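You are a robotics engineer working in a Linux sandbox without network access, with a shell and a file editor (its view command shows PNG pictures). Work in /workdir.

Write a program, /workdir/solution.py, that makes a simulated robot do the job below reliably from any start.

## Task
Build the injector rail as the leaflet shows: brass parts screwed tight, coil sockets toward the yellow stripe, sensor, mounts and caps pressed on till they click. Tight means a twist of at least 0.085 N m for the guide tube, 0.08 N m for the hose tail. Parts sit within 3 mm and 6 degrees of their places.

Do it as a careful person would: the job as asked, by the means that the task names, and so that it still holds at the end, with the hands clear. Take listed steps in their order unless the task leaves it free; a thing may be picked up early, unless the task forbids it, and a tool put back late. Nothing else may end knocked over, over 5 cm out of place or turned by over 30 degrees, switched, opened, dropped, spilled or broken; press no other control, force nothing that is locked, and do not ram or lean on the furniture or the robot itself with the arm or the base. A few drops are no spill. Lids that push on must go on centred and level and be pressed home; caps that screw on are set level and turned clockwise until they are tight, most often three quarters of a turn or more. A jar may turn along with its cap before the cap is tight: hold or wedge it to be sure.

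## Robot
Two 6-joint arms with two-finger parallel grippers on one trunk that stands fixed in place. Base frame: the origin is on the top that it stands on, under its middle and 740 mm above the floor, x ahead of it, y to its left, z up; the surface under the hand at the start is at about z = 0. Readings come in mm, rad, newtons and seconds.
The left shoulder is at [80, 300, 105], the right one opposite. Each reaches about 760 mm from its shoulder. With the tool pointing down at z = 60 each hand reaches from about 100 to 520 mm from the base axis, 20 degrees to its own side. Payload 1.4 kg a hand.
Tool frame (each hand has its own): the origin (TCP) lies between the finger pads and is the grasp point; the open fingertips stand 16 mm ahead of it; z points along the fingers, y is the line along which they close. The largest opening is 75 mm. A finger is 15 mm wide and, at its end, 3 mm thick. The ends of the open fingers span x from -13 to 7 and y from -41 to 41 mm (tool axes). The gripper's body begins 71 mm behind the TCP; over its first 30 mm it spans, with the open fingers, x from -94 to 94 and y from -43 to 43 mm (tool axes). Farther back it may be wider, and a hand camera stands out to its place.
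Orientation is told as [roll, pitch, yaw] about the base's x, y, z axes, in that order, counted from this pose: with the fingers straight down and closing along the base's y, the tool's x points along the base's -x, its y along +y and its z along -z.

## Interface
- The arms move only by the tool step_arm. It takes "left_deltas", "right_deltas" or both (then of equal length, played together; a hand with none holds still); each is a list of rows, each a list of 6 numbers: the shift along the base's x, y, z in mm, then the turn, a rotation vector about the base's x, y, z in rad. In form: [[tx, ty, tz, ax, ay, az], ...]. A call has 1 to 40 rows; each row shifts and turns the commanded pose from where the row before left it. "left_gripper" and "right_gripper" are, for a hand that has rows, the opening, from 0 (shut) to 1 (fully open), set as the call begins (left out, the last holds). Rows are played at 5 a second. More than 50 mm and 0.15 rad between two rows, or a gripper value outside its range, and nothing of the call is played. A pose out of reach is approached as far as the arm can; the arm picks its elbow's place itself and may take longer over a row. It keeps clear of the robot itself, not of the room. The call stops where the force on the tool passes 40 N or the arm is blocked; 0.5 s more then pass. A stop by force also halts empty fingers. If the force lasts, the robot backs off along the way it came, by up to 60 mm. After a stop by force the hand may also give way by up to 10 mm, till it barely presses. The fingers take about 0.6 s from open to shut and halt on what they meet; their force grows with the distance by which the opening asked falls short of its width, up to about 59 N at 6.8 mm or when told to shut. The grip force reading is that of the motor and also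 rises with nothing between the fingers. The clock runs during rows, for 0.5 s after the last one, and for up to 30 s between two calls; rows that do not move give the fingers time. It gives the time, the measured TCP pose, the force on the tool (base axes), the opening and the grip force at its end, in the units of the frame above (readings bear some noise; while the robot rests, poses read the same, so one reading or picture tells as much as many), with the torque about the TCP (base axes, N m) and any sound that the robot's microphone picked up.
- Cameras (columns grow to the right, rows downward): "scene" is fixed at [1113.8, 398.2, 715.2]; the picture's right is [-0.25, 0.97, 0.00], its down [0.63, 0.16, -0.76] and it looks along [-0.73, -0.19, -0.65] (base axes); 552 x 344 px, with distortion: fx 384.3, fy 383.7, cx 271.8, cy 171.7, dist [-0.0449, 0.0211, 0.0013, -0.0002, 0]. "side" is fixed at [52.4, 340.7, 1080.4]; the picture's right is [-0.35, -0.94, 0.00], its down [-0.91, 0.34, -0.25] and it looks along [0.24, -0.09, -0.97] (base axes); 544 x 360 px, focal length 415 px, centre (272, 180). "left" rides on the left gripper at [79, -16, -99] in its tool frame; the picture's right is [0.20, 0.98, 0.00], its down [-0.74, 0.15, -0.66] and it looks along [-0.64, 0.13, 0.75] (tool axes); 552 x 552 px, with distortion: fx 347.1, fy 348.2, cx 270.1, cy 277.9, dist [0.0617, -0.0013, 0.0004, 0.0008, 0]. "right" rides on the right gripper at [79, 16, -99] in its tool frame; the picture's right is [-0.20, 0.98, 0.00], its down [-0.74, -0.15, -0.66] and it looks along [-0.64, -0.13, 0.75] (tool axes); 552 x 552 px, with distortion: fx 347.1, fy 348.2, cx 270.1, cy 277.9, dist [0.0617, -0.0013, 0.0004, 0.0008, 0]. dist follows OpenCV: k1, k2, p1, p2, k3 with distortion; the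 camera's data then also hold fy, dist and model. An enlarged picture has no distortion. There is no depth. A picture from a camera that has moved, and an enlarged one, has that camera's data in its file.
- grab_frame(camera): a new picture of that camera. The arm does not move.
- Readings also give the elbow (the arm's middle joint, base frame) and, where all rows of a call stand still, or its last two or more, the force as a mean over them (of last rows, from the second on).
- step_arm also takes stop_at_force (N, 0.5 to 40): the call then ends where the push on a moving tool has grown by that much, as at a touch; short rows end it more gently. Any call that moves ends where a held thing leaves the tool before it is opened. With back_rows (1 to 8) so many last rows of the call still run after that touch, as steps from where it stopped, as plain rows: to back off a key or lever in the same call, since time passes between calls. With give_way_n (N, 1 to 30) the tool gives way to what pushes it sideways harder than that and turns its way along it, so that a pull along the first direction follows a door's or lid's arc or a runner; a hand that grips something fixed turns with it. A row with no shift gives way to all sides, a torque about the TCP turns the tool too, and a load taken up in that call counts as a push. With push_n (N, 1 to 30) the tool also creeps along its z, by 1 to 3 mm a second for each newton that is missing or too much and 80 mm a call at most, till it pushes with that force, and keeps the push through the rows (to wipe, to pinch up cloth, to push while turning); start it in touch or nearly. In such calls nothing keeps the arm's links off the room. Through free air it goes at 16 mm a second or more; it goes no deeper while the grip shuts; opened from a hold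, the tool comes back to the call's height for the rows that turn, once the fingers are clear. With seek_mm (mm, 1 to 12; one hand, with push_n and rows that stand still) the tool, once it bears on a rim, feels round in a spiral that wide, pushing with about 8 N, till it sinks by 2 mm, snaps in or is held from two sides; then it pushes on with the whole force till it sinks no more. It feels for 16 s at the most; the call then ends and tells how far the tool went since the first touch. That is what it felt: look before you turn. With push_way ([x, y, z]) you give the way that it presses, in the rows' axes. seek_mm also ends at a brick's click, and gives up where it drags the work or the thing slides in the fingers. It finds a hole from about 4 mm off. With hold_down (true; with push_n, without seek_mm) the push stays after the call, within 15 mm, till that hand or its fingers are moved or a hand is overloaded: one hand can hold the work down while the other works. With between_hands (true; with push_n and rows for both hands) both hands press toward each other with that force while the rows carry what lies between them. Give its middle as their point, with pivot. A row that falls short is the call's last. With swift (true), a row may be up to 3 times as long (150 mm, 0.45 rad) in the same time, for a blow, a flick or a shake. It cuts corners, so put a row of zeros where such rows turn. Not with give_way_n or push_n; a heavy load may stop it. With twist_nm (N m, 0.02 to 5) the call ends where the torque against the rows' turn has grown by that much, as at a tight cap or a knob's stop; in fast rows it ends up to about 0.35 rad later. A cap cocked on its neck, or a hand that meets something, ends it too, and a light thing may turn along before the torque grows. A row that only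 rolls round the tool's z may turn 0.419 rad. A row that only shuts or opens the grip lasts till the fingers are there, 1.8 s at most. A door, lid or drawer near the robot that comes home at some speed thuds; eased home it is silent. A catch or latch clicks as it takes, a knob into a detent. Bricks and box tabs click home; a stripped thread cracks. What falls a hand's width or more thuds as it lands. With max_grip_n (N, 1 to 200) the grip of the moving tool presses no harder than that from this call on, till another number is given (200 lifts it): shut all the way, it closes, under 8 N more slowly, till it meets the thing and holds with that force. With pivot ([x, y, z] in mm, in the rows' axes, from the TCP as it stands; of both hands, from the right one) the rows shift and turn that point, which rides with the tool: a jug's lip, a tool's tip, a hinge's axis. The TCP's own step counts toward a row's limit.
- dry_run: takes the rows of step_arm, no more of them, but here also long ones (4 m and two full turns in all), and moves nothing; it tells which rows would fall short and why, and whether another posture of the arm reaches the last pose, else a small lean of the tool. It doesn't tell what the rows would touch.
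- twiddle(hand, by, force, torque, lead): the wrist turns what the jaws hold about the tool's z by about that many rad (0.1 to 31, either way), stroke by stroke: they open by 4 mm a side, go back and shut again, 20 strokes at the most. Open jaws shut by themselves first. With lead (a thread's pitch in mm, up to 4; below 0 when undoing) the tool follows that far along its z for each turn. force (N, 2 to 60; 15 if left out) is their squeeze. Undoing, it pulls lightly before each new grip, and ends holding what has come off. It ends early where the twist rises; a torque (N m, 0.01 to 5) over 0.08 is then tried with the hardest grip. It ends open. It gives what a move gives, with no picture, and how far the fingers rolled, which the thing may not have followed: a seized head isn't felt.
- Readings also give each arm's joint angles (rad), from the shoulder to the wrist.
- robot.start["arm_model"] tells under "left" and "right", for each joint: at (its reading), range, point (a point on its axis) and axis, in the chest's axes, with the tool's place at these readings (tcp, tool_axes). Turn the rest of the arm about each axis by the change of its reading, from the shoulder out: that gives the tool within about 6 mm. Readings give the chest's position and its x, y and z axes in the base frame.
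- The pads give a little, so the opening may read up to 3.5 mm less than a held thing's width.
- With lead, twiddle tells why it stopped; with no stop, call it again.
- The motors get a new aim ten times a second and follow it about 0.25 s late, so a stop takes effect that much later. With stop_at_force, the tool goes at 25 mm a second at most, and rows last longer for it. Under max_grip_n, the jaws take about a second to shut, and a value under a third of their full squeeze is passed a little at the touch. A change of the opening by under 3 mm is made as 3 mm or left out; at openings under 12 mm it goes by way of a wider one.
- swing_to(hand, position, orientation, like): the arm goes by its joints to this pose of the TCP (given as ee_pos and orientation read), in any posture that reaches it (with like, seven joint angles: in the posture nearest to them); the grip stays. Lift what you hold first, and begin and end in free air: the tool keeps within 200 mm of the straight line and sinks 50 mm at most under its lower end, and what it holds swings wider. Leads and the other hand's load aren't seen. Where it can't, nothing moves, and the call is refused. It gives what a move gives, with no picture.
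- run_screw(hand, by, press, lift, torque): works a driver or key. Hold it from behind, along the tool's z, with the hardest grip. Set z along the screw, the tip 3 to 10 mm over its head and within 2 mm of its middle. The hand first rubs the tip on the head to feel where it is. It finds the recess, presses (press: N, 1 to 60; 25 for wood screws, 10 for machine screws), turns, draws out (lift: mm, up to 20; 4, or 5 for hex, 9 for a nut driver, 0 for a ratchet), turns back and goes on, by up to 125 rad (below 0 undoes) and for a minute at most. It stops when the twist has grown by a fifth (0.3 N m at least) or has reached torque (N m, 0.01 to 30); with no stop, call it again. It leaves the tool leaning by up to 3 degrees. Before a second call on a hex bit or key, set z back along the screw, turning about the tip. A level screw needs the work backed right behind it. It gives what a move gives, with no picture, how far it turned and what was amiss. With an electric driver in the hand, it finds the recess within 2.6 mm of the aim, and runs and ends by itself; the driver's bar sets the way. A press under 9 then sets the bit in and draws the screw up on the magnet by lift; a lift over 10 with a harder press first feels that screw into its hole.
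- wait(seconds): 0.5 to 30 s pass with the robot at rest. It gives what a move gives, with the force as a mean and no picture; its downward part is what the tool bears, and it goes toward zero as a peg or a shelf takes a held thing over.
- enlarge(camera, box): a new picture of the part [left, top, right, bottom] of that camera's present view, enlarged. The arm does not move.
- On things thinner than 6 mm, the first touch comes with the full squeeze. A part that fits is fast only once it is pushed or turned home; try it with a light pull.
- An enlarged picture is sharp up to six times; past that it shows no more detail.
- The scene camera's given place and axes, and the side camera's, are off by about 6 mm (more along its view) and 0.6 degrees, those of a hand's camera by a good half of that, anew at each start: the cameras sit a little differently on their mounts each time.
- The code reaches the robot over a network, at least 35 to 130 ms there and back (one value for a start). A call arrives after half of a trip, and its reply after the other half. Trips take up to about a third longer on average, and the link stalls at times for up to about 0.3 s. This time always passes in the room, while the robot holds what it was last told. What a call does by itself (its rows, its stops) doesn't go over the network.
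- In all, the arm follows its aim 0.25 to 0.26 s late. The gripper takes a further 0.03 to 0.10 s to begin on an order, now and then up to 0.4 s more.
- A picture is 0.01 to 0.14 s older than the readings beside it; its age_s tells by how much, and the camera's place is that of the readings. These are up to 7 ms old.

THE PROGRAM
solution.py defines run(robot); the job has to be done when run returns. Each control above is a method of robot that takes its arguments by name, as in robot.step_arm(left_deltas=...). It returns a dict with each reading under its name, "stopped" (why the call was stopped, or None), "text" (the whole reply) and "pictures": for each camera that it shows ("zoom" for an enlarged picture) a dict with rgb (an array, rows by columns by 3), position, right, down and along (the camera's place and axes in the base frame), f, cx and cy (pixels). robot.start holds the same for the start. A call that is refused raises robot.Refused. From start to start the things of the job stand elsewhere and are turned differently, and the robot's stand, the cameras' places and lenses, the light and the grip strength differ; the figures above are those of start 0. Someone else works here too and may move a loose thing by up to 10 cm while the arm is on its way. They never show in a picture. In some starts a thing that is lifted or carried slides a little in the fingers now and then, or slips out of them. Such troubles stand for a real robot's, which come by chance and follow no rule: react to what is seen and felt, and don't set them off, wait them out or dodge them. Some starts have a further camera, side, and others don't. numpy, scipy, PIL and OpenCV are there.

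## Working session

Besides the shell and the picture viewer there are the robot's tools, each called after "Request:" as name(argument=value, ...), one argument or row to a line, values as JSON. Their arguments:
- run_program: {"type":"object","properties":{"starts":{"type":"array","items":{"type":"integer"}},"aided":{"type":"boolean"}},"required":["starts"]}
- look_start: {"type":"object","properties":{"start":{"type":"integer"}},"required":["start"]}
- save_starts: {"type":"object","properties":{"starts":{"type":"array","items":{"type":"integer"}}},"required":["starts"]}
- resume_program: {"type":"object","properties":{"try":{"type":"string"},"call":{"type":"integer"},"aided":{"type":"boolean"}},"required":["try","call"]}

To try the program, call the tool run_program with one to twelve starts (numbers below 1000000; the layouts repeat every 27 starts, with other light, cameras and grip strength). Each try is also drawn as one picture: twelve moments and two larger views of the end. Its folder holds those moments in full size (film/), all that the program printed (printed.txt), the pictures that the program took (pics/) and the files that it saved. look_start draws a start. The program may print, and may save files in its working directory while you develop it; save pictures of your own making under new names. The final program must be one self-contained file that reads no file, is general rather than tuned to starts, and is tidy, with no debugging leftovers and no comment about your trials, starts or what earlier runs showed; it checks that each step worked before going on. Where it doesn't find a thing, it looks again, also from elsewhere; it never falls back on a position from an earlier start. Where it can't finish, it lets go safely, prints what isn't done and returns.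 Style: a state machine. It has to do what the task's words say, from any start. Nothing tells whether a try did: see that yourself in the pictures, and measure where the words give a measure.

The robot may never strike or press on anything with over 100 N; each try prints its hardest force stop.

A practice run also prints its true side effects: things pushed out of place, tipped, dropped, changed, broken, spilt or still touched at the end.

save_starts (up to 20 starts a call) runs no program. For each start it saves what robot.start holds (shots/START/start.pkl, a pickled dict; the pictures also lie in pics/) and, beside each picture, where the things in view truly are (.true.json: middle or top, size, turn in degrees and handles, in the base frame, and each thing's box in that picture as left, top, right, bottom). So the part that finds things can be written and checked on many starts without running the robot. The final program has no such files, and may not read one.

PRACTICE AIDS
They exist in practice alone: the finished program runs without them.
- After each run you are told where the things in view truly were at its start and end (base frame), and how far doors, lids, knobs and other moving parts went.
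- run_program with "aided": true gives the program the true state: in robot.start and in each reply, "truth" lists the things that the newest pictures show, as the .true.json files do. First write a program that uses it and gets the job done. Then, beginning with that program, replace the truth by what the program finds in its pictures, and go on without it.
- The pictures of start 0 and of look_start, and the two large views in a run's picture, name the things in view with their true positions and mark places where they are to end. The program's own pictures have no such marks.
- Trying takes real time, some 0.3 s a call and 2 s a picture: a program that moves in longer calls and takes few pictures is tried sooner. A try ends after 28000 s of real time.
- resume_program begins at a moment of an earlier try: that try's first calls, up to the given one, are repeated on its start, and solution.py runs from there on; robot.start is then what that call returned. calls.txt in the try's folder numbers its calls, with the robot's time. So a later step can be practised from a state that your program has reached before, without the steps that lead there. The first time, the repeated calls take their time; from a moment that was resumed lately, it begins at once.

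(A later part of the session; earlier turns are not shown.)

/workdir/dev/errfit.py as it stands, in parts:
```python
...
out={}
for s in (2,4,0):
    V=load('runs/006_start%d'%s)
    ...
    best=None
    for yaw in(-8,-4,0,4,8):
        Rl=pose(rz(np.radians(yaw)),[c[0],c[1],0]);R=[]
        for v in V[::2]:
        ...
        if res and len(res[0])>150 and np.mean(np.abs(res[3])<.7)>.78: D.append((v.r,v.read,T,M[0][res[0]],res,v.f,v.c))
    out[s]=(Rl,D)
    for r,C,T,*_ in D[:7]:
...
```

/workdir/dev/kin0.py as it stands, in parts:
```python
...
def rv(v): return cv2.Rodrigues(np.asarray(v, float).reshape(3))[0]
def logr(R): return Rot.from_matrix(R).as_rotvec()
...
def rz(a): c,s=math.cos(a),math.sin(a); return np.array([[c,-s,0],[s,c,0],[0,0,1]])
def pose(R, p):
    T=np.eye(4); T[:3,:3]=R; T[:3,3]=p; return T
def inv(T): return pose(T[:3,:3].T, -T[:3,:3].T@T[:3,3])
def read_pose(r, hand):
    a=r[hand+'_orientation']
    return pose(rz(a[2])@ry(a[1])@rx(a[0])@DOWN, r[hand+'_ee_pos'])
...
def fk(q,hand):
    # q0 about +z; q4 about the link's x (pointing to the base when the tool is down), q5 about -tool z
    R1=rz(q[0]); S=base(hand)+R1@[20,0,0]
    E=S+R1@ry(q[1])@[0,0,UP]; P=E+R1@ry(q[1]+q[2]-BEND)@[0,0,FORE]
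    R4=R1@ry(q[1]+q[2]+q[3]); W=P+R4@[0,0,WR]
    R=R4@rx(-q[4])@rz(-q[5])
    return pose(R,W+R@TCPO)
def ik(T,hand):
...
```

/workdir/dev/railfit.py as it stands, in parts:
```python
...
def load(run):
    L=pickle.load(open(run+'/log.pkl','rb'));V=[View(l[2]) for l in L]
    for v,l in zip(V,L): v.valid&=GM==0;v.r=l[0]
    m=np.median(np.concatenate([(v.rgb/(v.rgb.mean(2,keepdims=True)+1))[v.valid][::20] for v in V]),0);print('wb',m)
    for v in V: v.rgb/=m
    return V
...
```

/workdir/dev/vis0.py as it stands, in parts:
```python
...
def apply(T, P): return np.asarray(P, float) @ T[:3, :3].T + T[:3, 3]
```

View /tmp/a.png

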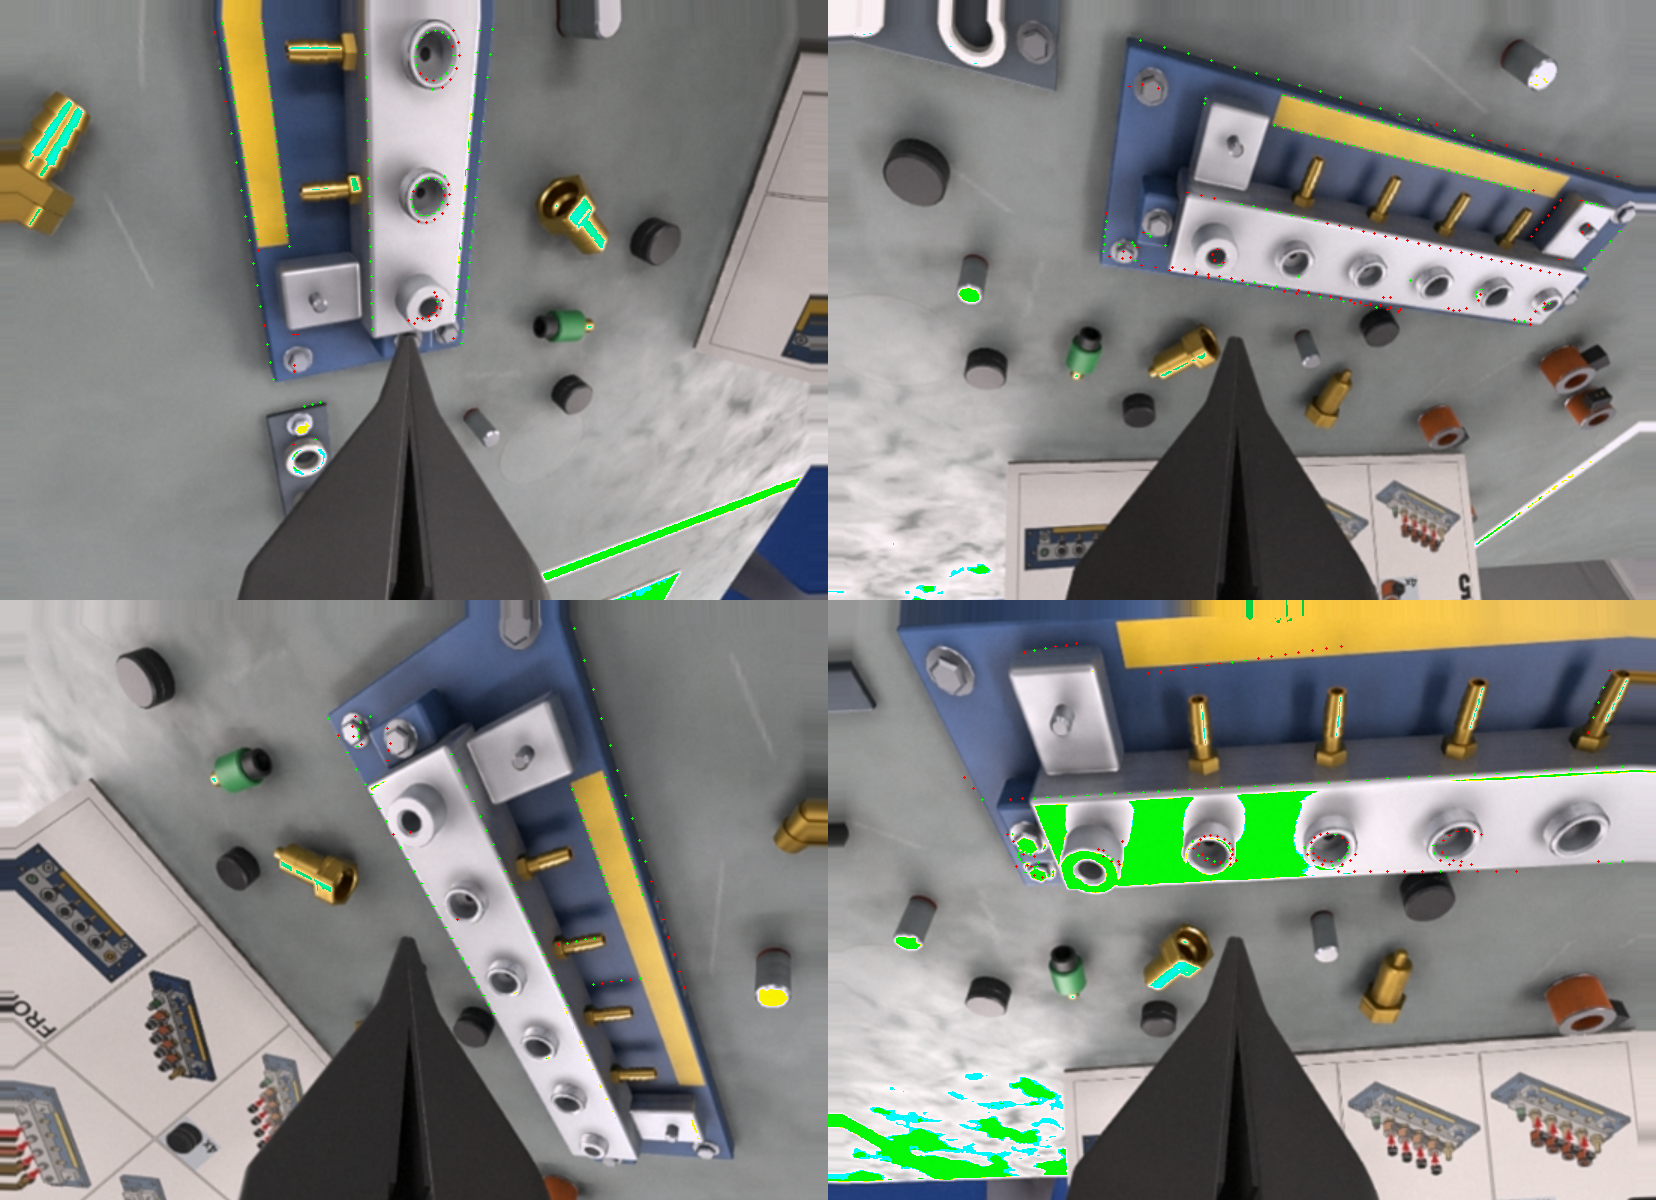

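```bash
cd /workdir; python3 - <<'EOF'
s=open('dev/errfit.py').read()
s=s.replace("for s in (2,4,0):","for s in (4,2,0):")
s=s.replace("for yaw in(-8,-4,0,4,8):\n        Rl=pose(rz(np.radians(yaw)),[c[0],c[1],0])","for yaw,dy in [(a,b) for a in(-5,0,5) for b in ((0,25,50,75) if s==4 else (0,))]:\n        Rl=pose(rz(np.radians(yaw)),[c[0],c[1]+dy,0])")
s=s.replace("V[::2]","V[::4]").replace("D[:7]","D[:(7 if s==4 else 0)]")
s=s.replace("    out[s]=(Rl,D)","    out[s]=(Rl,D);print(len(D))")
open('dev/errfit.py','w').write(s)
EOF
python3 dev/errfit.py
cat > dev/errmodel.py <<'EOF'
exec(open('/workdir/dev/kin0.py').read()); exec(open('/workdir/dev/vis0.py').read())
from scipy.optimize import least_squares
np.set_printoptions(precision=2,suppress=True,linewidth=170)
out=pickle.load(open('dev/errdata.pkl','rb'))
def arms(q):
    # lever arms (m) of the hand's weight about each joint
    T=fk(q,'left');g=apply(T,[-44,0,-110]);o=[]
    for j in range(6):
        d=np.zeros(6);d[j]=1e-4;o.append(-(apply(fk(q+d,'left'),[-44,0,-110])-g)[2]/1e-4/1000)
    return np.array(o)
for s,(Rl,D) in out.items():
    Q=[ik(read_pose(d[0],'left'),'left') for d in D];X=np.mean([inv(read_pose(d[0],'left'))@d[1] for d in D],0);G=[arms(q) for q in Q]
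    for name,mask in (('mount+rail',[0]*6+[1]*9+[0]*18),('+offsets',[0]+[1]*14+[0]*18),('+flex',[0]+[1]*14+[0,1,1,1,1,0]+[0]*12),('+gain',[0]+[1]*14+[0,1,1,1,1,0]+[1]*6+[0]*6),('+base',[0]+[1]*14+[0,1,1,1,1,0]+[0]*6+[1,1,1,0,0,0])):
        mask=np.array(mask,bool)
        def f(y,full=False):
            x=np.zeros(33);x[mask]=y;r=[]
            Xc=X@pose(rv(x[9:12]*.01745),x[6:9]);R=pose(rv([x[27]*.01745,x[28]*.01745,0]),[0,0,x[29]])@Rl@pose(rz(x[14]*.01745),[x[12],x[13],0])
            for d,q,g in zip(D,Q,G):
                C=fk(q+(x[:6]+x[15:21]*g*10+x[21:27]*(q-np.mean(Q,0)))*.01745,'left')@Xc;Cm=R@inv(d[2])
                a=[0,0,180];r.append(np.r_[apply(Cm,a)-apply(C,a),np.degrees(logr(Cm[:3,:3]@C[:3,:3].T))*2])
            return np.array(r) if full else np.r_[np.ravel(r),y*.03]
        o=least_squares(f,np.zeros(mask.sum()),loss='soft_l1');r=f(o.x,True);x=np.zeros(33);x[mask]=o.x
        print(s,name,'rms',np.sqrt((r**2).mean(0))*[1,1,1,.5,.5,.5],'\n     off',x[:6],'mount',x[6:12],'flex',x[15:21],'gain',x[21:27],x[27:30])
EOF
python3 dev/errmodel.py
```

```text
wb [0.98 1.03 0.97]
[257.17 148.21  12.  ] [357.25 460.39  12.  ]
4 [313.9  411.83   0.  ] -1.9519837834248515
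27
[-0.08 -0.54  2.29  1.05  0.05 -1.72] world dp [-6.36 -7.34  4.38] rot world [ 0.68 -3.03  0.39] tool [-2.78  1.42 -0.22]
[ 0.03 -0.3   1.87  1.47 -0.03 -1.77] world dp [-6.92 -7.36  2.1 ] rot world [ 1.89 -3.23 -0.05] tool [-2.84  2.42  0.32]
[-0.17 -0.05  1.7   1.44  0.21  0.21] world dp [-2.14 -6.04  0.17] rot world [ 1.03 -3.79 -0.02] tool [-0.9  -3.76 -0.67]
[ 0.42 -0.34  2.1   1.05 -0.33  0.42] world dp [-4.4   0.17 -0.49] rot world [ 1.61 -1.38  0.13] tool [-0.1  -1.98  0.77]
[0.07 0.   1.72 1.41 0.07 1.43] world dp [-4.93 -0.12 -1.68] rot world [ 1.67 -2.75 -0.15] tool [ 2.63 -1.85 -0.04]
[ 0.26 -0.08  2.02  0.98 -0.11  0.59] world dp [-2.4  -2.39 -0.2 ] rot world [ 1.62 -2.11  0.07] tool [ 0.5  -2.58  0.43]
[ 0.22 -0.13  1.97  1.07 -0.09 -0.5 ] world dp [-0.11 -4.63  2.39] rot world [ 1.63 -1.42  0.37] tool [-2.   -0.88  0.08]
wb [0.92 1.01 1.05]
[260.32 216.83  12.  ] [364.42 458.94  12.  ]
2 [310.12 369.21   0.  ] 3.6215877116411286
37
wb [0.99 1.02 0.97]
[275.17 127.72  12.  ] [369.57 302.52  12.  ]
0 [314.67 139.78   0.  ] -5.774879992897302
12
4 mount+rail rms [1.31 2.68 2.27 1.58 2.14 0.43] 
     off [0. 0. 0. 0. 0. 0.] mount [-3.46  0.55  2.26 -1.44  1.22  0.21] flex [0. 0. 0. 0. 0. 0.] gain [0. 0. 0. 0. 0. 0.] [0. 0. 0.]
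4 +offsets rms [0.53 0.65 0.48 0.18 0.36 0.14] 
     off [ 0.   -0.43  0.14 -2.34  2.16  2.26] mount [-1.06  2.7   4.04  0.22  0.48 -0.57] flex [0. 0. 0. 0. 0. 0.] gain [0. 0. 0. 0. 0. 0.] [0. 0. 0.]
4 +flex rms [0.46 0.64 0.43 0.19 0.31 0.14] 
     off [ 0.   -0.77  0.4  -2.28  2.17  2.3 ] mount [-1.06  2.08  4.8   0.24  0.48 -0.59] flex [ 0.    0.1  -0.15  0.79  0.39  0.  ] gain [0. 0. 0. 0. 0. 0.] [0. 0. 0.]
4 +gain rms [0.41 0.6  0.43 0.2  0.29 0.13] 
     off [ 0.   -3.88  3.98 -2.81  1.86  2.28] mount [-1.08  3.14  3.71  0.24  0.47 -0.6 ] flex [ 0.    1.53 -1.34  1.63  7.86  0.  ] gain [-0.14 -3.36  0.1   0.25  4.13  0.04] [0. 0. 0.]
4 +base rms [0.41 0.59 0.42 0.15 0.31 0.16] 
     off [ 0.   -0.53  0.55 -2.3   2.24  2.21] mount [-1.08  0.75  6.18  0.19  0.42 -0.48] flex [ 0.    0.22 -0.16  1.06  1.66  0.  ] gain [0. 0. 0. 0. 0. 0.] [ 0.15  0.71 -1.59]
2 mount+rail rms [ 1.63 10.73  2.09  1.06  1.3   0.31] 
     off [0. 0. 0. 0. 0. 0.] mount [-5.24 -2.61  5.2   0.94  1.64 -0.59] flex [0. 0. 0. 0. 0. 0.] gain [0. 0. 0. 0. 0. 0.] [0. 0. 0.]
2 +offsets rms [1.31 9.74 0.48 0.29 0.32 0.15] 
     off [ 0.   -0.62  1.07  1.19  0.96  2.19] mount [-0.97 -1.87  3.39  0.07  0.31 -0.05] flex [0. 0. 0. 0. 0. 0.] gain [0. 0. 0. 0. 0. 0.] [0. 0. 0.]
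2 +flex rms [1.25 9.69 0.39 0.28 0.23 0.14] 
     off [ 0.   -0.73  1.11  1.21  0.96  2.26] mount [-0.99 -2.49  4.1   0.09  0.32 -0.05] flex [ 0.    0.05 -0.1   0.95 -0.29  0.  ] gain [0. 0. 0. 0. 0. 0.] [0. 0. 0.]
2 +gain rms [1.27 9.62 0.39 0.26 0.25 0.12] 
     off [ 0.   -3.04  3.63  0.49  0.83  2.29] mount [-1.03 -0.69  2.15  0.09  0.31 -0.01] flex [ 0.    1.01 -0.78  1.77  8.05  0.  ] gain [-0.08 -2.    0.14  0.98  4.81  0.07] [0. 0. 0.]
2 +base rms [1.26 9.61 0.37 0.13 0.23 0.16] 
     off [ 0.   -0.    0.52  1.89  0.85  2.26] mount [-0.98 -3.7   5.44 -0.    0.31 -0.09] flex [ 0.    0.21 -0.05  1.19  1.62  0.  ] gain [0. 0. 0. 0. 0. 0.] [-0.22  1.37  4.3 ]
0 mount+rail rms [1.78 3.29 2.64 1.92 2.04 0.35] 
     off [0. 0. 0. 0. 0. 0.] mount [ 4.75  2.59 -1.8   2.02 -0.39 -1.65] flex [0. 0. 0. 0. 0. 0.] gain [0. 0. 0. 0. 0. 0.] [0. 0. 0.]
0 +offsets rms [1.14 0.71 0.66 0.41 0.45 0.18] 
     off [ 0.    0.12  0.42  2.6  -1.25  0.4 ] mount [ 0.36  0.53 -4.73  0.35  0.77 -0.3 ] flex [0. 0. 0. 0. 0. 0.] gain [0. 0. 0. 0. 0. 0.] [0. 0. 0.]
0 +flex rms [0.74 0.61 0.51 0.43 0.27 0.18] 
     off [ 0.    0.6  -4.25  3.45 -1.41  0.7 ] mount [ 0.15 -1.81 -1.1   0.4   0.89 -0.16] flex [0.   0.05 1.2  0.25 0.23 0.  ] gain [0. 0. 0. 0. 0. 0.] [0. 0. 0.]
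0 +gain rms [0.73 0.61 0.5  0.42 0.28 0.18] 
     off [ 0.   -0.36 -3.8   3.44 -1.38  0.68] mount [ 0.16 -1.87 -1.16  0.38  0.86 -0.14] flex [ 0.    0.48  1.03  0.26 -0.87  0.  ] gain [-0.07 -0.95 -0.07 -0.31 -0.63 -0.03] [0. 0. 0.]
0 +base rms [0.71 0.64 0.54 0.36 0.24 0.19] 
     off [ 0.    1.21 -4.61  3.09 -1.35  0.61] mount [ 0.15 -4.1   2.03  0.51  0.85 -0.15] flex [0.   0.3  1.52 0.65 2.83 0.  ] gain [0. 0. 0. 0. 0. 0.] [ 0.16  1.47 -4.09]
```

```bash
cd /workdir && ls && ls dev runs && cat dev/kin0.py && cat dev/vis0.py
```

```text
dev
pics
runs
shots
solution.py
start0
dev:
errdata.pkl
errfit.py
errmodel.py
exp_cal.py
kin0.py
layouts.pkl
railfit.py
railfit2.pkl
stats.py
stats2.py
vis0.py

runs:
003_start2
004_start0
005_start0
005_start1
005_start5
005_start6
006_start0
006_start2
006_start4
import numpy as np, math, pickle, time
import cv2
from scipy.spatial.transform import Rotation as Rot

DOWN = np.diag([-1.0, 1.0, -1.0])
def rv(v): return cv2.Rodrigues(np.asarray(v, float).reshape(3))[0]
def logr(R): return Rot.from_matrix(R).as_rotvec()
def rx(a): c,s=math.cos(a),math.sin(a); return np.array([[1,0,0],[0,c,-s],[0,s,c]])
def ry(a): c,s=math.cos(a),math.sin(a); return np.array([[c,0,s],[0,1,0],[-s,0,c]])
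def rz(a): c,s=math.cos(a),math.sin(a); return np.array([[c,-s,0],[s,c,0],[0,0,1]])
def pose(R, p):
    T=np.eye(4); T[:3,:3]=R; T[:3,3]=p; return T
def inv(T): return pose(T[:3,:3].T, -T[:3,:3].T@T[:3,3])
def read_pose(r, hand):
    a=r[hand+'_orientation']
    return pose(rz(a[2])@ry(a[1])@rx(a[0])@DOWN, r[hand+'_ee_pos'])
UP,FORE,BEND,WR=264.0,252.24,0.2402,74.0
TCPO=np.array([44.0,0,166.3])
LO=np.array([-2.58,-1.536,0.035,-1.536,-1.536,-2.059]); HI=np.array([2.58,2.059,3.054,1.536,1.536,2.059])
def base(hand): return np.array([60.0,300.0 if hand=='left' else -300.0,105.0])
def read_q(r,hand):
    j=r[hand+'_joint angles']; s=1 if hand=='left' else -1
    return np.array([-s*j[0],j[1],j[3],j[4],s*(j[5]-math.pi/2),s*j[6]])
def fk(q,hand):
    # q0 about +z; q4 about the link's x (pointing to the base when the tool is down), q5 about -tool z
    R1=rz(q[0]); S=base(hand)+R1@[20,0,0]
    E=S+R1@ry(q[1])@[0,0,UP]; P=E+R1@ry(q[1]+q[2]-BEND)@[0,0,FORE]
    R4=R1@ry(q[1]+q[2]+q[3]); W=P+R4@[0,0,WR]
    R=R4@rx(-q[4])@rz(-q[5])
    return pose(R,W+R@TCPO)
def ik(T,hand):
    R=T[:3,:3]; W=T[:3,3]-R@TCPO-base(hand)
    q0=math.atan2(W[1],W[0]); R1=rz(q0); A=R1.T@R; z=A[:,2]
    q4=math.asin(np.clip(z[1],-1,1)); phi=math.atan2(z[0],z[2])%(2*math.pi)
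    B=(ry(phi)@rx(-q4)).T@A; q5=-math.atan2(B[1,0],B[0,0])
    r=math.hypot(W[0],W[1])-20-WR*math.sin(phi); h=W[2]-WR*math.cos(phi); d=math.hypot(r,h)
    c=(d*d-UP*UP-FORE*FORE)/(2*UP*FORE)
    if abs(c)>1: return None
    e=math.acos(c); q1=math.atan2(r,h)-math.atan2(FORE*math.sin(e),UP+FORE*c); q2=e+BEND
    return np.array([q0,q1,q2,phi-q1-q2,q4,q5])
def within(q,m=0.06): return q is not None and np.all(q>LO+m) and np.all(q<HI-m) and q[2]>BEND+0.25
def rows_between(Ts):
    rows=[]
    for A,B in zip(Ts[:-1],Ts[1:]):
        rows.append([float(x) for x in list(B[:3,3]-A[:3,3])+list(logr(B[:3,:3]@A[:3,:3].T))])
    return rows
def joint_path(q0,q1,hand,mm=35,rad=0.12):
    n=1
    while True:
        Ts=[fk(q0+(q1-q0)*s,hand) for s in np.linspace(0,1,n+1)]
        rows=np.array(rows_between(Ts))
        if np.linalg.norm(rows[:,:3],axis=1).max()<mm and np.linalg.norm(rows[:,3:],axis=1).max()<rad: return Ts,rows.tolist()
        n+=1
def cam_in_tool(hand):
    s=1 if hand=='left' else -1
    R=np.array([[0.2*s,0.98,0],[-0.74,0.15*s,-0.66],[-0.64,0.13*s,0.75]]).T
    u,_,v=np.linalg.svd(R)
    return pose(u@v,[79,-16*s,-99])
# ---------------------------------------------------------------- pictures
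class View:
    """A picture without lens distortion, and the camera's pose (x right, y down, z along)."""
    def __init__(self, pic):
        rgb = np.ascontiguousarray(pic['rgb'])
        self.f, self.c = float(pic['f']), np.array([pic['cx'], pic['cy']], float) - 0.5
        if pic.get('dist') is not None:
            K = np.array([[self.f, 0, self.c[0]], [0, pic.get('fy', self.f), self.c[1]], [0, 0, 1]])
            N = K.copy(); N[1, 1] = self.f
            m = cv2.initUndistortRectifyMap(K, np.asarray(pic['dist'], float), None, N, rgb.shape[1::-1], cv2.CV_32FC1)
            rgb = cv2.remap(rgb, m[0], m[1], cv2.INTER_CUBIC, borderMode=cv2.BORDER_REPLICATE)
            self.valid = (m[0] > 1) & (m[1] > 1) & (m[0] < rgb.shape[1] - 2) & (m[1] < rgb.shape[0] - 2)
        else:
            self.valid = np.zeros(rgb.shape[:2], bool); self.valid[1:-1, 1:-1] = True
        self.rgb = rgb.astype(np.float32)
        self.h, self.w = rgb.shape[:2]
        u, _, v = np.linalg.svd(np.array([pic['right'], pic['down'], pic['along']], float).T)
        self.read = pose(u @ v, pic['position'])
        self.T = self.read.copy()
    def pix(self, Pc):
        return Pc[..., :2] / np.maximum(Pc[..., 2:], 1.0) * self.f + self.c
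    def project(self, P):
        return self.pix((np.asarray(P, float) - self.T[:3, 3]) @ self.T[:3, :3])
    def sample(self, img, uv):
        uv = uv.astype(np.float32)
        return cv2.remap(img, uv[..., 0], uv[..., 1], cv2.INTER_LINEAR, borderMode=cv2.BORDER_REPLICATE)
    def usable(self, uv):
        i = np.rint(uv).astype(int)
        ok = (i[..., 0] >= 0) & (i[..., 1] >= 0) & (i[..., 0] < self.w) & (i[..., 1] < self.h)
        return ok & self.valid[np.clip(i[..., 1], 0, self.h - 1), np.clip(i[..., 0], 0, self.w - 1)]
def apply(T, P): return np.asarray(P, float) @ T[:3, :3].T + T[:3, 3]
```

```bash
cd /workdir && cat dev/railfit.py && cat dev/exp_cal.py && cat dev/errmodel.py
```

```text
exec(open('/workdir/dev/kin0.py').read()); exec(open('/workdir/dev/vis0.py').read())
from scipy.optimize import least_squares
np.set_printoptions(precision=2,suppress=True,linewidth=170)
P0=dict(pw=49.,pl=150.,ph=8.,s0=-48.,s1=-36.,sl=85.,b0=-9.,b1=29.,bl=120.,bh=38.,cx=10.,k0=-43.,k1=-11.,ky=104.,kw=13.,kh=24.,
        pitch=42.,sr=9.,si=6.5,sh=45.,ey=104.,ny=-104.,nr=11.,ni=4.,nh=48.,er=8.,ei=4.5,eh=46.,px=-30.,py=104.,pr=2.5,pz=31.)
W={'yellow':(.5,.5,-1),'blue':(-1,0,1),'silver':(.8,.2,-.4),'dark':(-.33,-.33,-.33),'any':(0,0,0)}
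def model(p):
    g=type('o',(),p); E=[]
    def line(a,b,out,mat,n):
        a,b=np.array(a,float),np.array(b,float);s=(np.arange(n)+.5)/n
        for t in s: E.append((a+(b-a)*t,(b-a)/np.linalg.norm(b-a),np.array(out,float),mat))
    def rect(x0,x1,y0,y1,z,mat,nx,ny,skip=()):
        if 0 not in skip: line((x0,y0,z),(x0,y1,z),(-1,0,0),mat,ny)
        if 1 not in skip: line((x1,y0,z),(x1,y1,z),(1,0,0),mat,ny)
        line((x0,y0,z),(x1,y0,z),(0,-1,0),mat,nx);line((x0,y1,z),(x1,y1,z),(0,1,0),mat,nx)
    def circ(x,y,z,r,mat,n=16):
        for a in np.arange(n)*2*np.pi/n:
            o=np.array([np.cos(a),np.sin(a),0]);E.append((np.array([x,y,z])+r*o,np.array([-o[1],o[0],0]),o,mat))
    rect(-g.pw,g.pw,-g.pl,g.pl,g.ph,'blue',16,40); rect(-g.pw,g.pw,-g.pl,g.pl,0,'blue0',12,30)
    rect(g.s0,g.s1,-g.sl,g.sl,g.ph,'yellow',6,40)
    rect(g.b0,g.b1,-g.bl,g.bl,g.bh,'silver',10,40)
    for s in(-1,1):
        rect(g.k0,g.k1,s*g.ky-g.kw,s*g.ky+g.kw,g.kh,'silver',8,8,skip=(1,))
    for i in range(4):
        circ(g.cx,(i-1.5)*g.pitch,g.sh,g.si,'dark');circ(g.cx,(i-1.5)*g.pitch,g.sh-.5,g.sr,'any')
    circ(g.cx,g.ny,g.nh,g.ni,'dark');circ(g.cx,g.ny,g.nh,g.nr,'any');circ(g.cx,g.ey,g.eh,g.ei,'dark');circ(g.cx,g.ey,g.eh-.5,g.er,'any')
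    B=[((-g.pw,-g.pl,0),(g.pw,g.pl,g.ph)),((g.b0,-g.bl,g.ph),(g.b1,g.bl,g.bh))]+[((g.k0,s*g.ky-g.kw,g.ph),(g.k1,s*g.ky+g.kw,g.kh)) for s in(-1,1)]
    B+=[((g.cx-8,y-8,g.bh),(g.cx+8,y+8,g.sh-1.5)) for y in (-104,-63,-21,21,63,104)]+[((-33,y-3,18),(-10,y+3,26)) for y in(-63,-21,21,63)]
    return [np.array([e[i] for e in E]) for i in range(4)],np.array(B,float)
def visible(P,c,B):
    d=P-c;d[np.abs(d)<1e-9]=1e-9
    t0=(B[None,:,0]+.3-c)/d[:,None];t1=(B[None,:,1]-.3-c)/d[:,None]
    a=np.minimum(t0,t1).max(2);b=np.maximum(t0,t1).min(2)
    return ~((a<b)&(a<.995)).any(1)
GM=np.zeros((552,552),np.uint8);cv2.fillPoly(GM,[np.array([(270,225),(235,290),(140,420),(30,480),(30,552),(500,552),(400,420),(305,290)])],1)
def search(v,T,M,B,K):
    P,t,o,mat=M;c=inv(T)[:3,3]
    front=((c-P)*o).sum(1)>0
    ok=visible(P,c,B)
    ok&=~((mat=='blue')&front);ok&=~((mat=='blue0')&~front);ok&=~((mat=='any')&front)
    Pc=apply(T,P);uv=v.pix(Pc);tt=v.pix(apply(T,P+t*.1))-uv;n=np.stack([-tt[:,1],tt[:,0]],1);n/=np.linalg.norm(n,axis=1)[:,None]
    oo=v.pix(apply(T,P+o*.1))-uv;n*=np.sign((n*oo).sum(1))[:,None]
    s=np.arange(-K-3,K+3.01,.5);G=uv[:,None]+n[:,None]*s[None,:,None]
    ok&=v.usable(G).all(1)&(Pc[:,2]>30)
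    idx=np.where(ok)[0]
    if len(idx)==0: return idx,None,None,None
    G=G[idx];prof=v.sample(cv2.GaussianBlur(v.rgb,(0,0),.7),G);L=np.log(prof+12)
    w=np.array([W[m.rstrip('0')] for m in mat[idx]]);D=L[:,:-4]-L[:,4:];sc=(D*w[:,None]).sum(2)
    an=mat[idx]=='any';sc[an]=np.abs(D[an].mean(2))
    sm=s[2:-2];sc=np.where(np.abs(sm)<=K,sc,-1)*np.exp(-.5*(sm/(1.2*K))**2);j=sc.argmax(1);best=sc.max(1)
    r=np.arange(len(idx));ci=prof[r,np.clip(j+2-4,0,None)];co=prof[r,np.clip(j+2+4,None,len(s)-1)]
    gr=((prof[:,:-2]-prof[:,2:])*(ci-co)[:,None]).sum(2);sg=s[1:-1];wt=np.clip(gr,0,None)**2*(np.abs(sg[None]-sm[j][:,None])<=1.5)
    off=(wt*sg).sum(1)/(wt.sum(1)+1e-9);g=best>.07
    return idx[g],(uv[idx]+n[idx]*off[:,None])[g],n[idx][g],best[g]
def step(T,x): return pose(rv(x[3:]),x[:3])@T
def fit(v,T,M,B,Ks=(16,10,6,3,2)):
    for K in Ks:
        for _ in range(2):
            idx,q,n,_w=search(v,T,M,B,K)
            if len(idx)<30: return T,None
            f=lambda x:np.r_[((v.pix(apply(step(T,x*[1,1,1,.01,.01,.01]),M[0][idx]))-q)*n).sum(1),x*.02]
            o=least_squares(f,np.zeros(6),loss='cauchy',f_scale=max(.4,K/6));T=step(T,o.x*[1,1,1,.01,.01,.01])
    return T,(idx,q,n,o.fun[:-6])
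def coarse(v,T,p):
    L=np.log(cv2.resize(v.rgb,(138,138),interpolation=cv2.INTER_AREA)+12);va=cv2.resize(v.valid.astype('f4'),(138,138))>.9
    ye=np.clip((L@np.float32([.5,.5,-1])-.3)*4,-1,1)*va;bl=np.clip((L@np.float32([-1,0,1])-.28)*6,-1,1)*va
    def poly(T,x0,x1,l,z):
        P=apply(T,[(x0,-l,z),(x1,-l,z),(x1,l,z),(x0,l,z)]);P=np.concatenate([np.linspace(P[i],P[(i+1)%4],20) for i in range(4)]);P=P[P[:,2]>20]
        return np.int32(np.clip(v.pix(P),-4000,4000)/4+16)
    best=(-1e9,T)
    for a in np.arange(-.09,.091,.03):
        Ta=pose(rz(a),[0,0,0])@T;A=np.zeros((170,170),'f4');Y=A.copy()
        cv2.fillPoly(A,[poly(Ta,-49,49,150,8)],1);cv2.fillPoly(Y,[poly(Ta,-48,-36,85,8)],1);A-=Y
        cv2.fillPoly(A,[poly(Ta,-9,29,120,38)],0)
        S=cv2.matchTemplate(A,bl,cv2.TM_CCORR)+2*cv2.matchTemplate(Y,ye,cv2.TM_CCORR)
        _,m,_,l=cv2.minMaxLoc(S)
        if m>best[0]:
            du,dv=(16-l[0])*4/v.f,(16-l[1])*4/v.f;best=(m,pose(rv([-dv,du,0]),[0,0,0])@Ta)
    return best[1]
def draw(v,T,M,res):
    im=cv2.resize(v.rgb,None,fx=1.5,fy=1.5).astype('u1')
    if res is not None:
        for u,e in zip(v.pix(apply(T,M[0][res[0]])),res[3]): cv2.circle(im,tuple(np.int32((u+.5)*1.5)),1,(0,255,0) if abs(e)<.7 else (255,0,0),-1)
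    return im[:600]
def load(run):
    L=pickle.load(open(run+'/log.pkl','rb'));V=[View(l[2]) for l in L]
    for v,l in zip(V,L): v.valid&=GM==0;v.r=l[0]
    m=np.median(np.concatenate([(v.rgb/(v.rgb.mean(2,keepdims=True)+1))[v.valid][::20] for v in V]),0);print('wb',m)
    for v in V: v.rgb/=m
    return V
if __name__=='__main__':
    V=load('runs/006_start2');Rl=pose(rz(np.radians(6)),[308,373,0]);p=dict(P0);M,B=model(p)
    for v in V: v.M=coarse(v,inv(v.T)@Rl,p)
    keys=[k for k in p if k not in('pl','px','py','pr','pz')]
    for it in range(6):
        M,B=model(p)
        for v in V: v.M,v.res=fit(v,v.M,M,B,(16,10,6) if it==0 else (8,5) if it<3 else (3,2))
        U=[v for v in V if v.res is not None and len(v.res[0])>150]
        J=np.stack([model({**p,k:p[k]+1})[0][0]-M[0] for k in keys],2)
        from scipy.sparse import lil_matrix
        n=len(keys)
        for _ in range(4):
            H=np.eye(n+6*len(U))*.02;b=np.zeros(len(H));M,B=model(p)
            for i,v in enumerate(U):
                idx,q,nn,_=v.res;f=lambda T,P:((v.pix(apply(T,P))-q)*nn).sum(1);P=M[0][idx];r=f(v.M,P)
                A=np.stack([(f(v.M,P+.01*J[idx,:,k])-r)/.01 for k in range(n)]+[(f(step(v.M,e*[.01,.01,.01,1e-4,1e-4,1e-4]),P)-r)/.01 for e in np.eye(6)],1)
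                w=1/(1+(r/(1.5 if it<3 else .5))**2);ii=np.r_[:n,n+6*i:n+6*i+6];H[np.ix_(ii,ii)]+=A.T@(A*w[:,None]);b[ii]-=A.T@(w*r)
            x=np.linalg.solve(H,b)
            for k,d in zip(keys,x): p[k]+=d
            for i,v in enumerate(U): v.M=step(v.M,x[n+6*i:n+6*i+6]*[1,1,1,.01,.01,.01])
        print(it,len(U),np.median(np.abs(np.concatenate([v.res[3] for v in U]))),{k:round(float(x),2) for k,x in p.items()})
    pickle.dump((p,[(v.M,v.res) for v in V]),open('dev/railfit2.pkl','wb'))
    print([round(np.mean(np.abs(v.res[3])<.7),2) if v.res else None for v in V])
    ims=[draw(v,v.M,M,v.res) for v in V[2:20:3]]
    cv2.imwrite('/tmp/a.png',np.vstack([np.hstack(ims[i*2:i*2+2]) for i in range(3)])[...,::-1])
def run(robot):
    rng=np.random.default_rng(1)
    r=robot.start; h='left'; log=[]
    X=cam_in_tool(h)
    def move(qt):
        nonlocal r
        q0=ik(read_pose(r,h),h)
        if q0 is None: q0=read_q(r,h)
        Ts,rows=joint_path(q0,qt,h)
        for i in range(0,len(rows),38):
            r=robot.step_arm(left_deltas=rows[i:i+38]+[[0]*6]*(i+38>=len(rows)),left_gripper=0.0)
        return r
    n=0; cur=read_q(r,h)
    while n<45:
        yaw=rng.uniform(-1.9,1.9); tilt=rng.uniform(-0.45,0.6); side=rng.uniform(-0.4,0.4)
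        R=ry(-tilt)@rx(side)@rz(yaw)@DOWN
        tgt=np.array([330,300,20])+rng.uniform(-1,1,3)*[30,70,0]
        C=R@X[:3,:3]; dirn=C@np.array([rng.uniform(-.15,.15),rng.uniform(-.4,-.25),1]); dirn/=np.linalg.norm(dirn)
        cp=tgt-dirn*rng.uniform(170,300)
        T=pose(R,cp-R@X[:3,3]); q=ik(T,h)
        if not within(q) or T[2,3]<85 or T[0,3]>440 or cp[2]<120 or abs(q[0])>1.0: continue
        if np.hypot(cp[0]-60,cp[1]-300)<130: continue
        Ts,_=joint_path(cur,q,h)
        if min(t[2,3] for t in Ts)<80 or max(t[0,3] for t in Ts)>460: continue
        move(q); cur=q; n+=1
        p=robot.grab_frame(camera=h)['pictures'][h]
        log.append((dict((k,v) for k,v in r.items() if k!='pictures'),T,p))
        print(n,(read_pose(r,h)[:3,3]-T[:3,3]).round(1),r['stopped'])
    pickle.dump(log,open('log.pkl','wb'))
exec(open('/workdir/dev/kin0.py').read()); exec(open('/workdir/dev/vis0.py').read())
from scipy.optimize import least_squares
np.set_printoptions(precision=2,suppress=True,linewidth=170)
out=pickle.load(open('dev/errdata.pkl','rb'))
def arms(q):
    # lever arms (m) of the hand's weight about each joint
    T=fk(q,'left');g=apply(T,[-44,0,-110]);o=[]
    for j in range(6):
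        d=np.zeros(6);d[j]=1e-4;o.append(-(apply(fk(q+d,'left'),[-44,0,-110])-g)[2]/1e-4/1000)
    return np.array(o)
for s,(Rl,D) in out.items():
    Q=[ik(read_pose(d[0],'left'),'left') for d in D];X=np.mean([inv(read_pose(d[0],'left'))@d[1] for d in D],0);G=[arms(q) for q in Q]
    for name,mask in (('mount+rail',[0]*6+[1]*9+[0]*18),('+offsets',[0]+[1]*14+[0]*18),('+flex',[0]+[1]*14+[0,1,1,1,1,0]+[0]*12),('+gain',[0]+[1]*14+[0,1,1,1,1,0]+[1]*6+[0]*6),('+base',[0]+[1]*14+[0,1,1,1,1,0]+[0]*6+[1,1,1,0,0,0])):
        mask=np.array(mask,bool)
        def f(y,full=False):
            x=np.zeros(33);x[mask]=y;r=[]
            Xc=X@pose(rv(x[9:12]*.01745),x[6:9]);R=pose(rv([x[27]*.01745,x[28]*.01745,0]),[0,0,x[29]])@Rl@pose(rz(x[14]*.01745),[x[12],x[13],0])
            for d,q,g in zip(D,Q,G):
                C=fk(q+(x[:6]+x[15:21]*g*10+x[21:27]*(q-np.mean(Q,0)))*.01745,'left')@Xc;Cm=R@inv(d[2])
                a=[0,0,180];r.append(np.r_[apply(Cm,a)-apply(C,a),np.degrees(logr(Cm[:3,:3]@C[:3,:3].T))*2])
            return np.array(r) if full else np.r_[np.ravel(r),y*.03]
        o=least_squares(f,np.zeros(mask.sum()),loss='soft_l1');r=f(o.x,True);x=np.zeros(33);x[mask]=o.x
        print(s,name,'rms',np.sqrt((r**2).mean(0))*[1,1,1,.5,.5,.5],'\n     off',x[:6],'mount',x[6:12],'flex',x[15:21],'gain',x[21:27],x[27:30])
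```

View /workdir/start0/pics/000_scene.png

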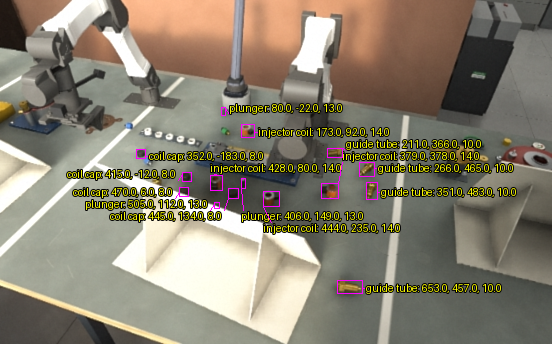

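```bash
cd /workdir && ls runs/* pics | head -80; python3 -c "
import pickle
L=pickle.load(open('dev/layouts.pkl','rb'))
print(type(L)); 
k=list(L.keys())[0] if isinstance(L,dict) else 0
print(L[k][:3] if isinstance(L[k],list) else L[k])
"
```

```text
pics:

runs/003_start2:
calls.txt
film
film.png
pics
printed.txt
solution.py

runs/004_start0:
calls.txt
film
film.png
pics
printed.txt
solution.py

runs/005_start0:
calls.txt
film
film.png
pics
printed.txt
solution.py

runs/005_start1:
calls.txt
film
film.png
pics
printed.txt
solution.py

runs/005_start5:
calls.txt
film
film.png
pics
printed.txt
solution.py

runs/005_start6:
calls.txt
film
film.png
pics
printed.txt
solution.py

runs/006_start0:
calls.txt
film
film.png
log.pkl
pics
printed.txt
solution.py

runs/006_start2:
calls.txt
film
film.png
log.pkl
pics
printed.txt
solution.py

runs/006_start4:
calls.txt
film
film.png
log.pkl
pics
printed.txt
solution.py
<class 'dict'>
[{'name': 'plunger', 'centre': [505.0, 112.0, 13.0], 'size': [12.0, 12.0, 26.0], 'yaw': -59.0, 'tilt': 0, 'foot_top_z': [0.0, 26.0]}, {'name': 'injector coil', 'centre': [173.0, 92.0, 14.0], 'size': [30.0, 42.0, 27.0], 'yaw': 153.0, 'tilt': 0, 'foot_top_z': [0.0, 27.0]}, {'name': 'plunger', 'centre': [476.0, -133.0, 13.0], 'size': [12.0, 12.0, 26.0], 'yaw': -12.0, 'tilt': 0, 'foot_top_z': [0.0, 26.0]}]
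```

```bash
cd /workdir && for d in runs/003_start2 runs/004_start0 runs/005_start0 runs/005_start1; do echo $d; ls $d/pics | grep png | tr '\n' ' '; echo; done; cat runs/003_start2/calls.txt | head -30
```

```text
runs/003_start2
000_left.png 000_right.png 000_scene.png 000_side.png 001_zoom.png 002_zoom.png 003_zoom.png 004_zoom.png 005_zoom.png 006_zoom.png 007_zoom.png 008_zoom.png 
runs/004_start0
000_left.png 000_right.png 000_scene.png 000_side.png 028_left.png 030_zoom.png 031_zoom.png 032_zoom.png 034_left.png 035_zoom.png 
runs/005_start0
000_left.png 000_right.png 000_scene.png 000_side.png 
runs/005_start1
000_left.png 000_right.png 000_scene.png 000_side.png 
1 0.1 s enlarge
2 0.2 s enlarge
3 0.3 s enlarge
4 0.4 s enlarge
5 0.5 s enlarge
6 0.6 s enlarge
7 0.7 s enlarge
8 0.8 s enlarge
```

```bash
cd /workdir && python3 -c "
import cv2,numpy as np
f=['runs/003_start2/pics/00%d_zoom.png'%i for i in range(1,9)]
ims=[cv2.imread(x) for x in f]
print([i.shape for i in ims])
ims=[cv2.resize(i,(552,int(552*i.shape[0]/i.shape[1]))) for i in ims]
ims=[cv2.copyMakeBorder(i,0,max(0,370-i.shape[0]),0,0,0)[:370] for i in ims]+[np.zeros((370,552,3),'u1')]
cv2.imwrite('/tmp/a.png',np.vstack([np.hstack(ims[i*3:i*3+3]) for i in range(3)]))
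f=['runs/004_start0/pics/'+x for x in ['028_left.png','030_zoom.png','031_zoom.png','032_zoom.png','034_left.png','035_zoom.png']]
ims=[cv2.imread(x) for x in f]
cv2.imwrite('/tmp/b.png',np.vstack([np.hstack(ims[i*3:i*3+3]) for i in range(2)]))
"
```

```text
[(347, 552, 3), (347, 552, 3), (347, 552, 3), (347, 552, 3), (347, 552, 3), (360, 544, 3), (360, 544, 3), (360, 544, 3)]Traceback (most recent call last):
  File "<string>", line 11, in <module>
    cv2.imwrite('/tmp/b.png',np.vstack([np.hstack(ims[i*3:i*3+3]) for i in range(2)]))
                                        ~~~~~~~~~^^^^^^^^^^^^^^^^
    return _nx.concatenate(arrs, 1, dtype=dtype, casting=casting)
           ~~~~~~~~~~~~~~~^^^^^^^^^^^^^^^^^^^^^^^^^^^^^^^^^^^^^^^
ValueError: all the input array dimensions except for the concatenation axis must match exactly, but along dimension 0, the array at index 0 has size 552 and the array at index 1 has size 360
```

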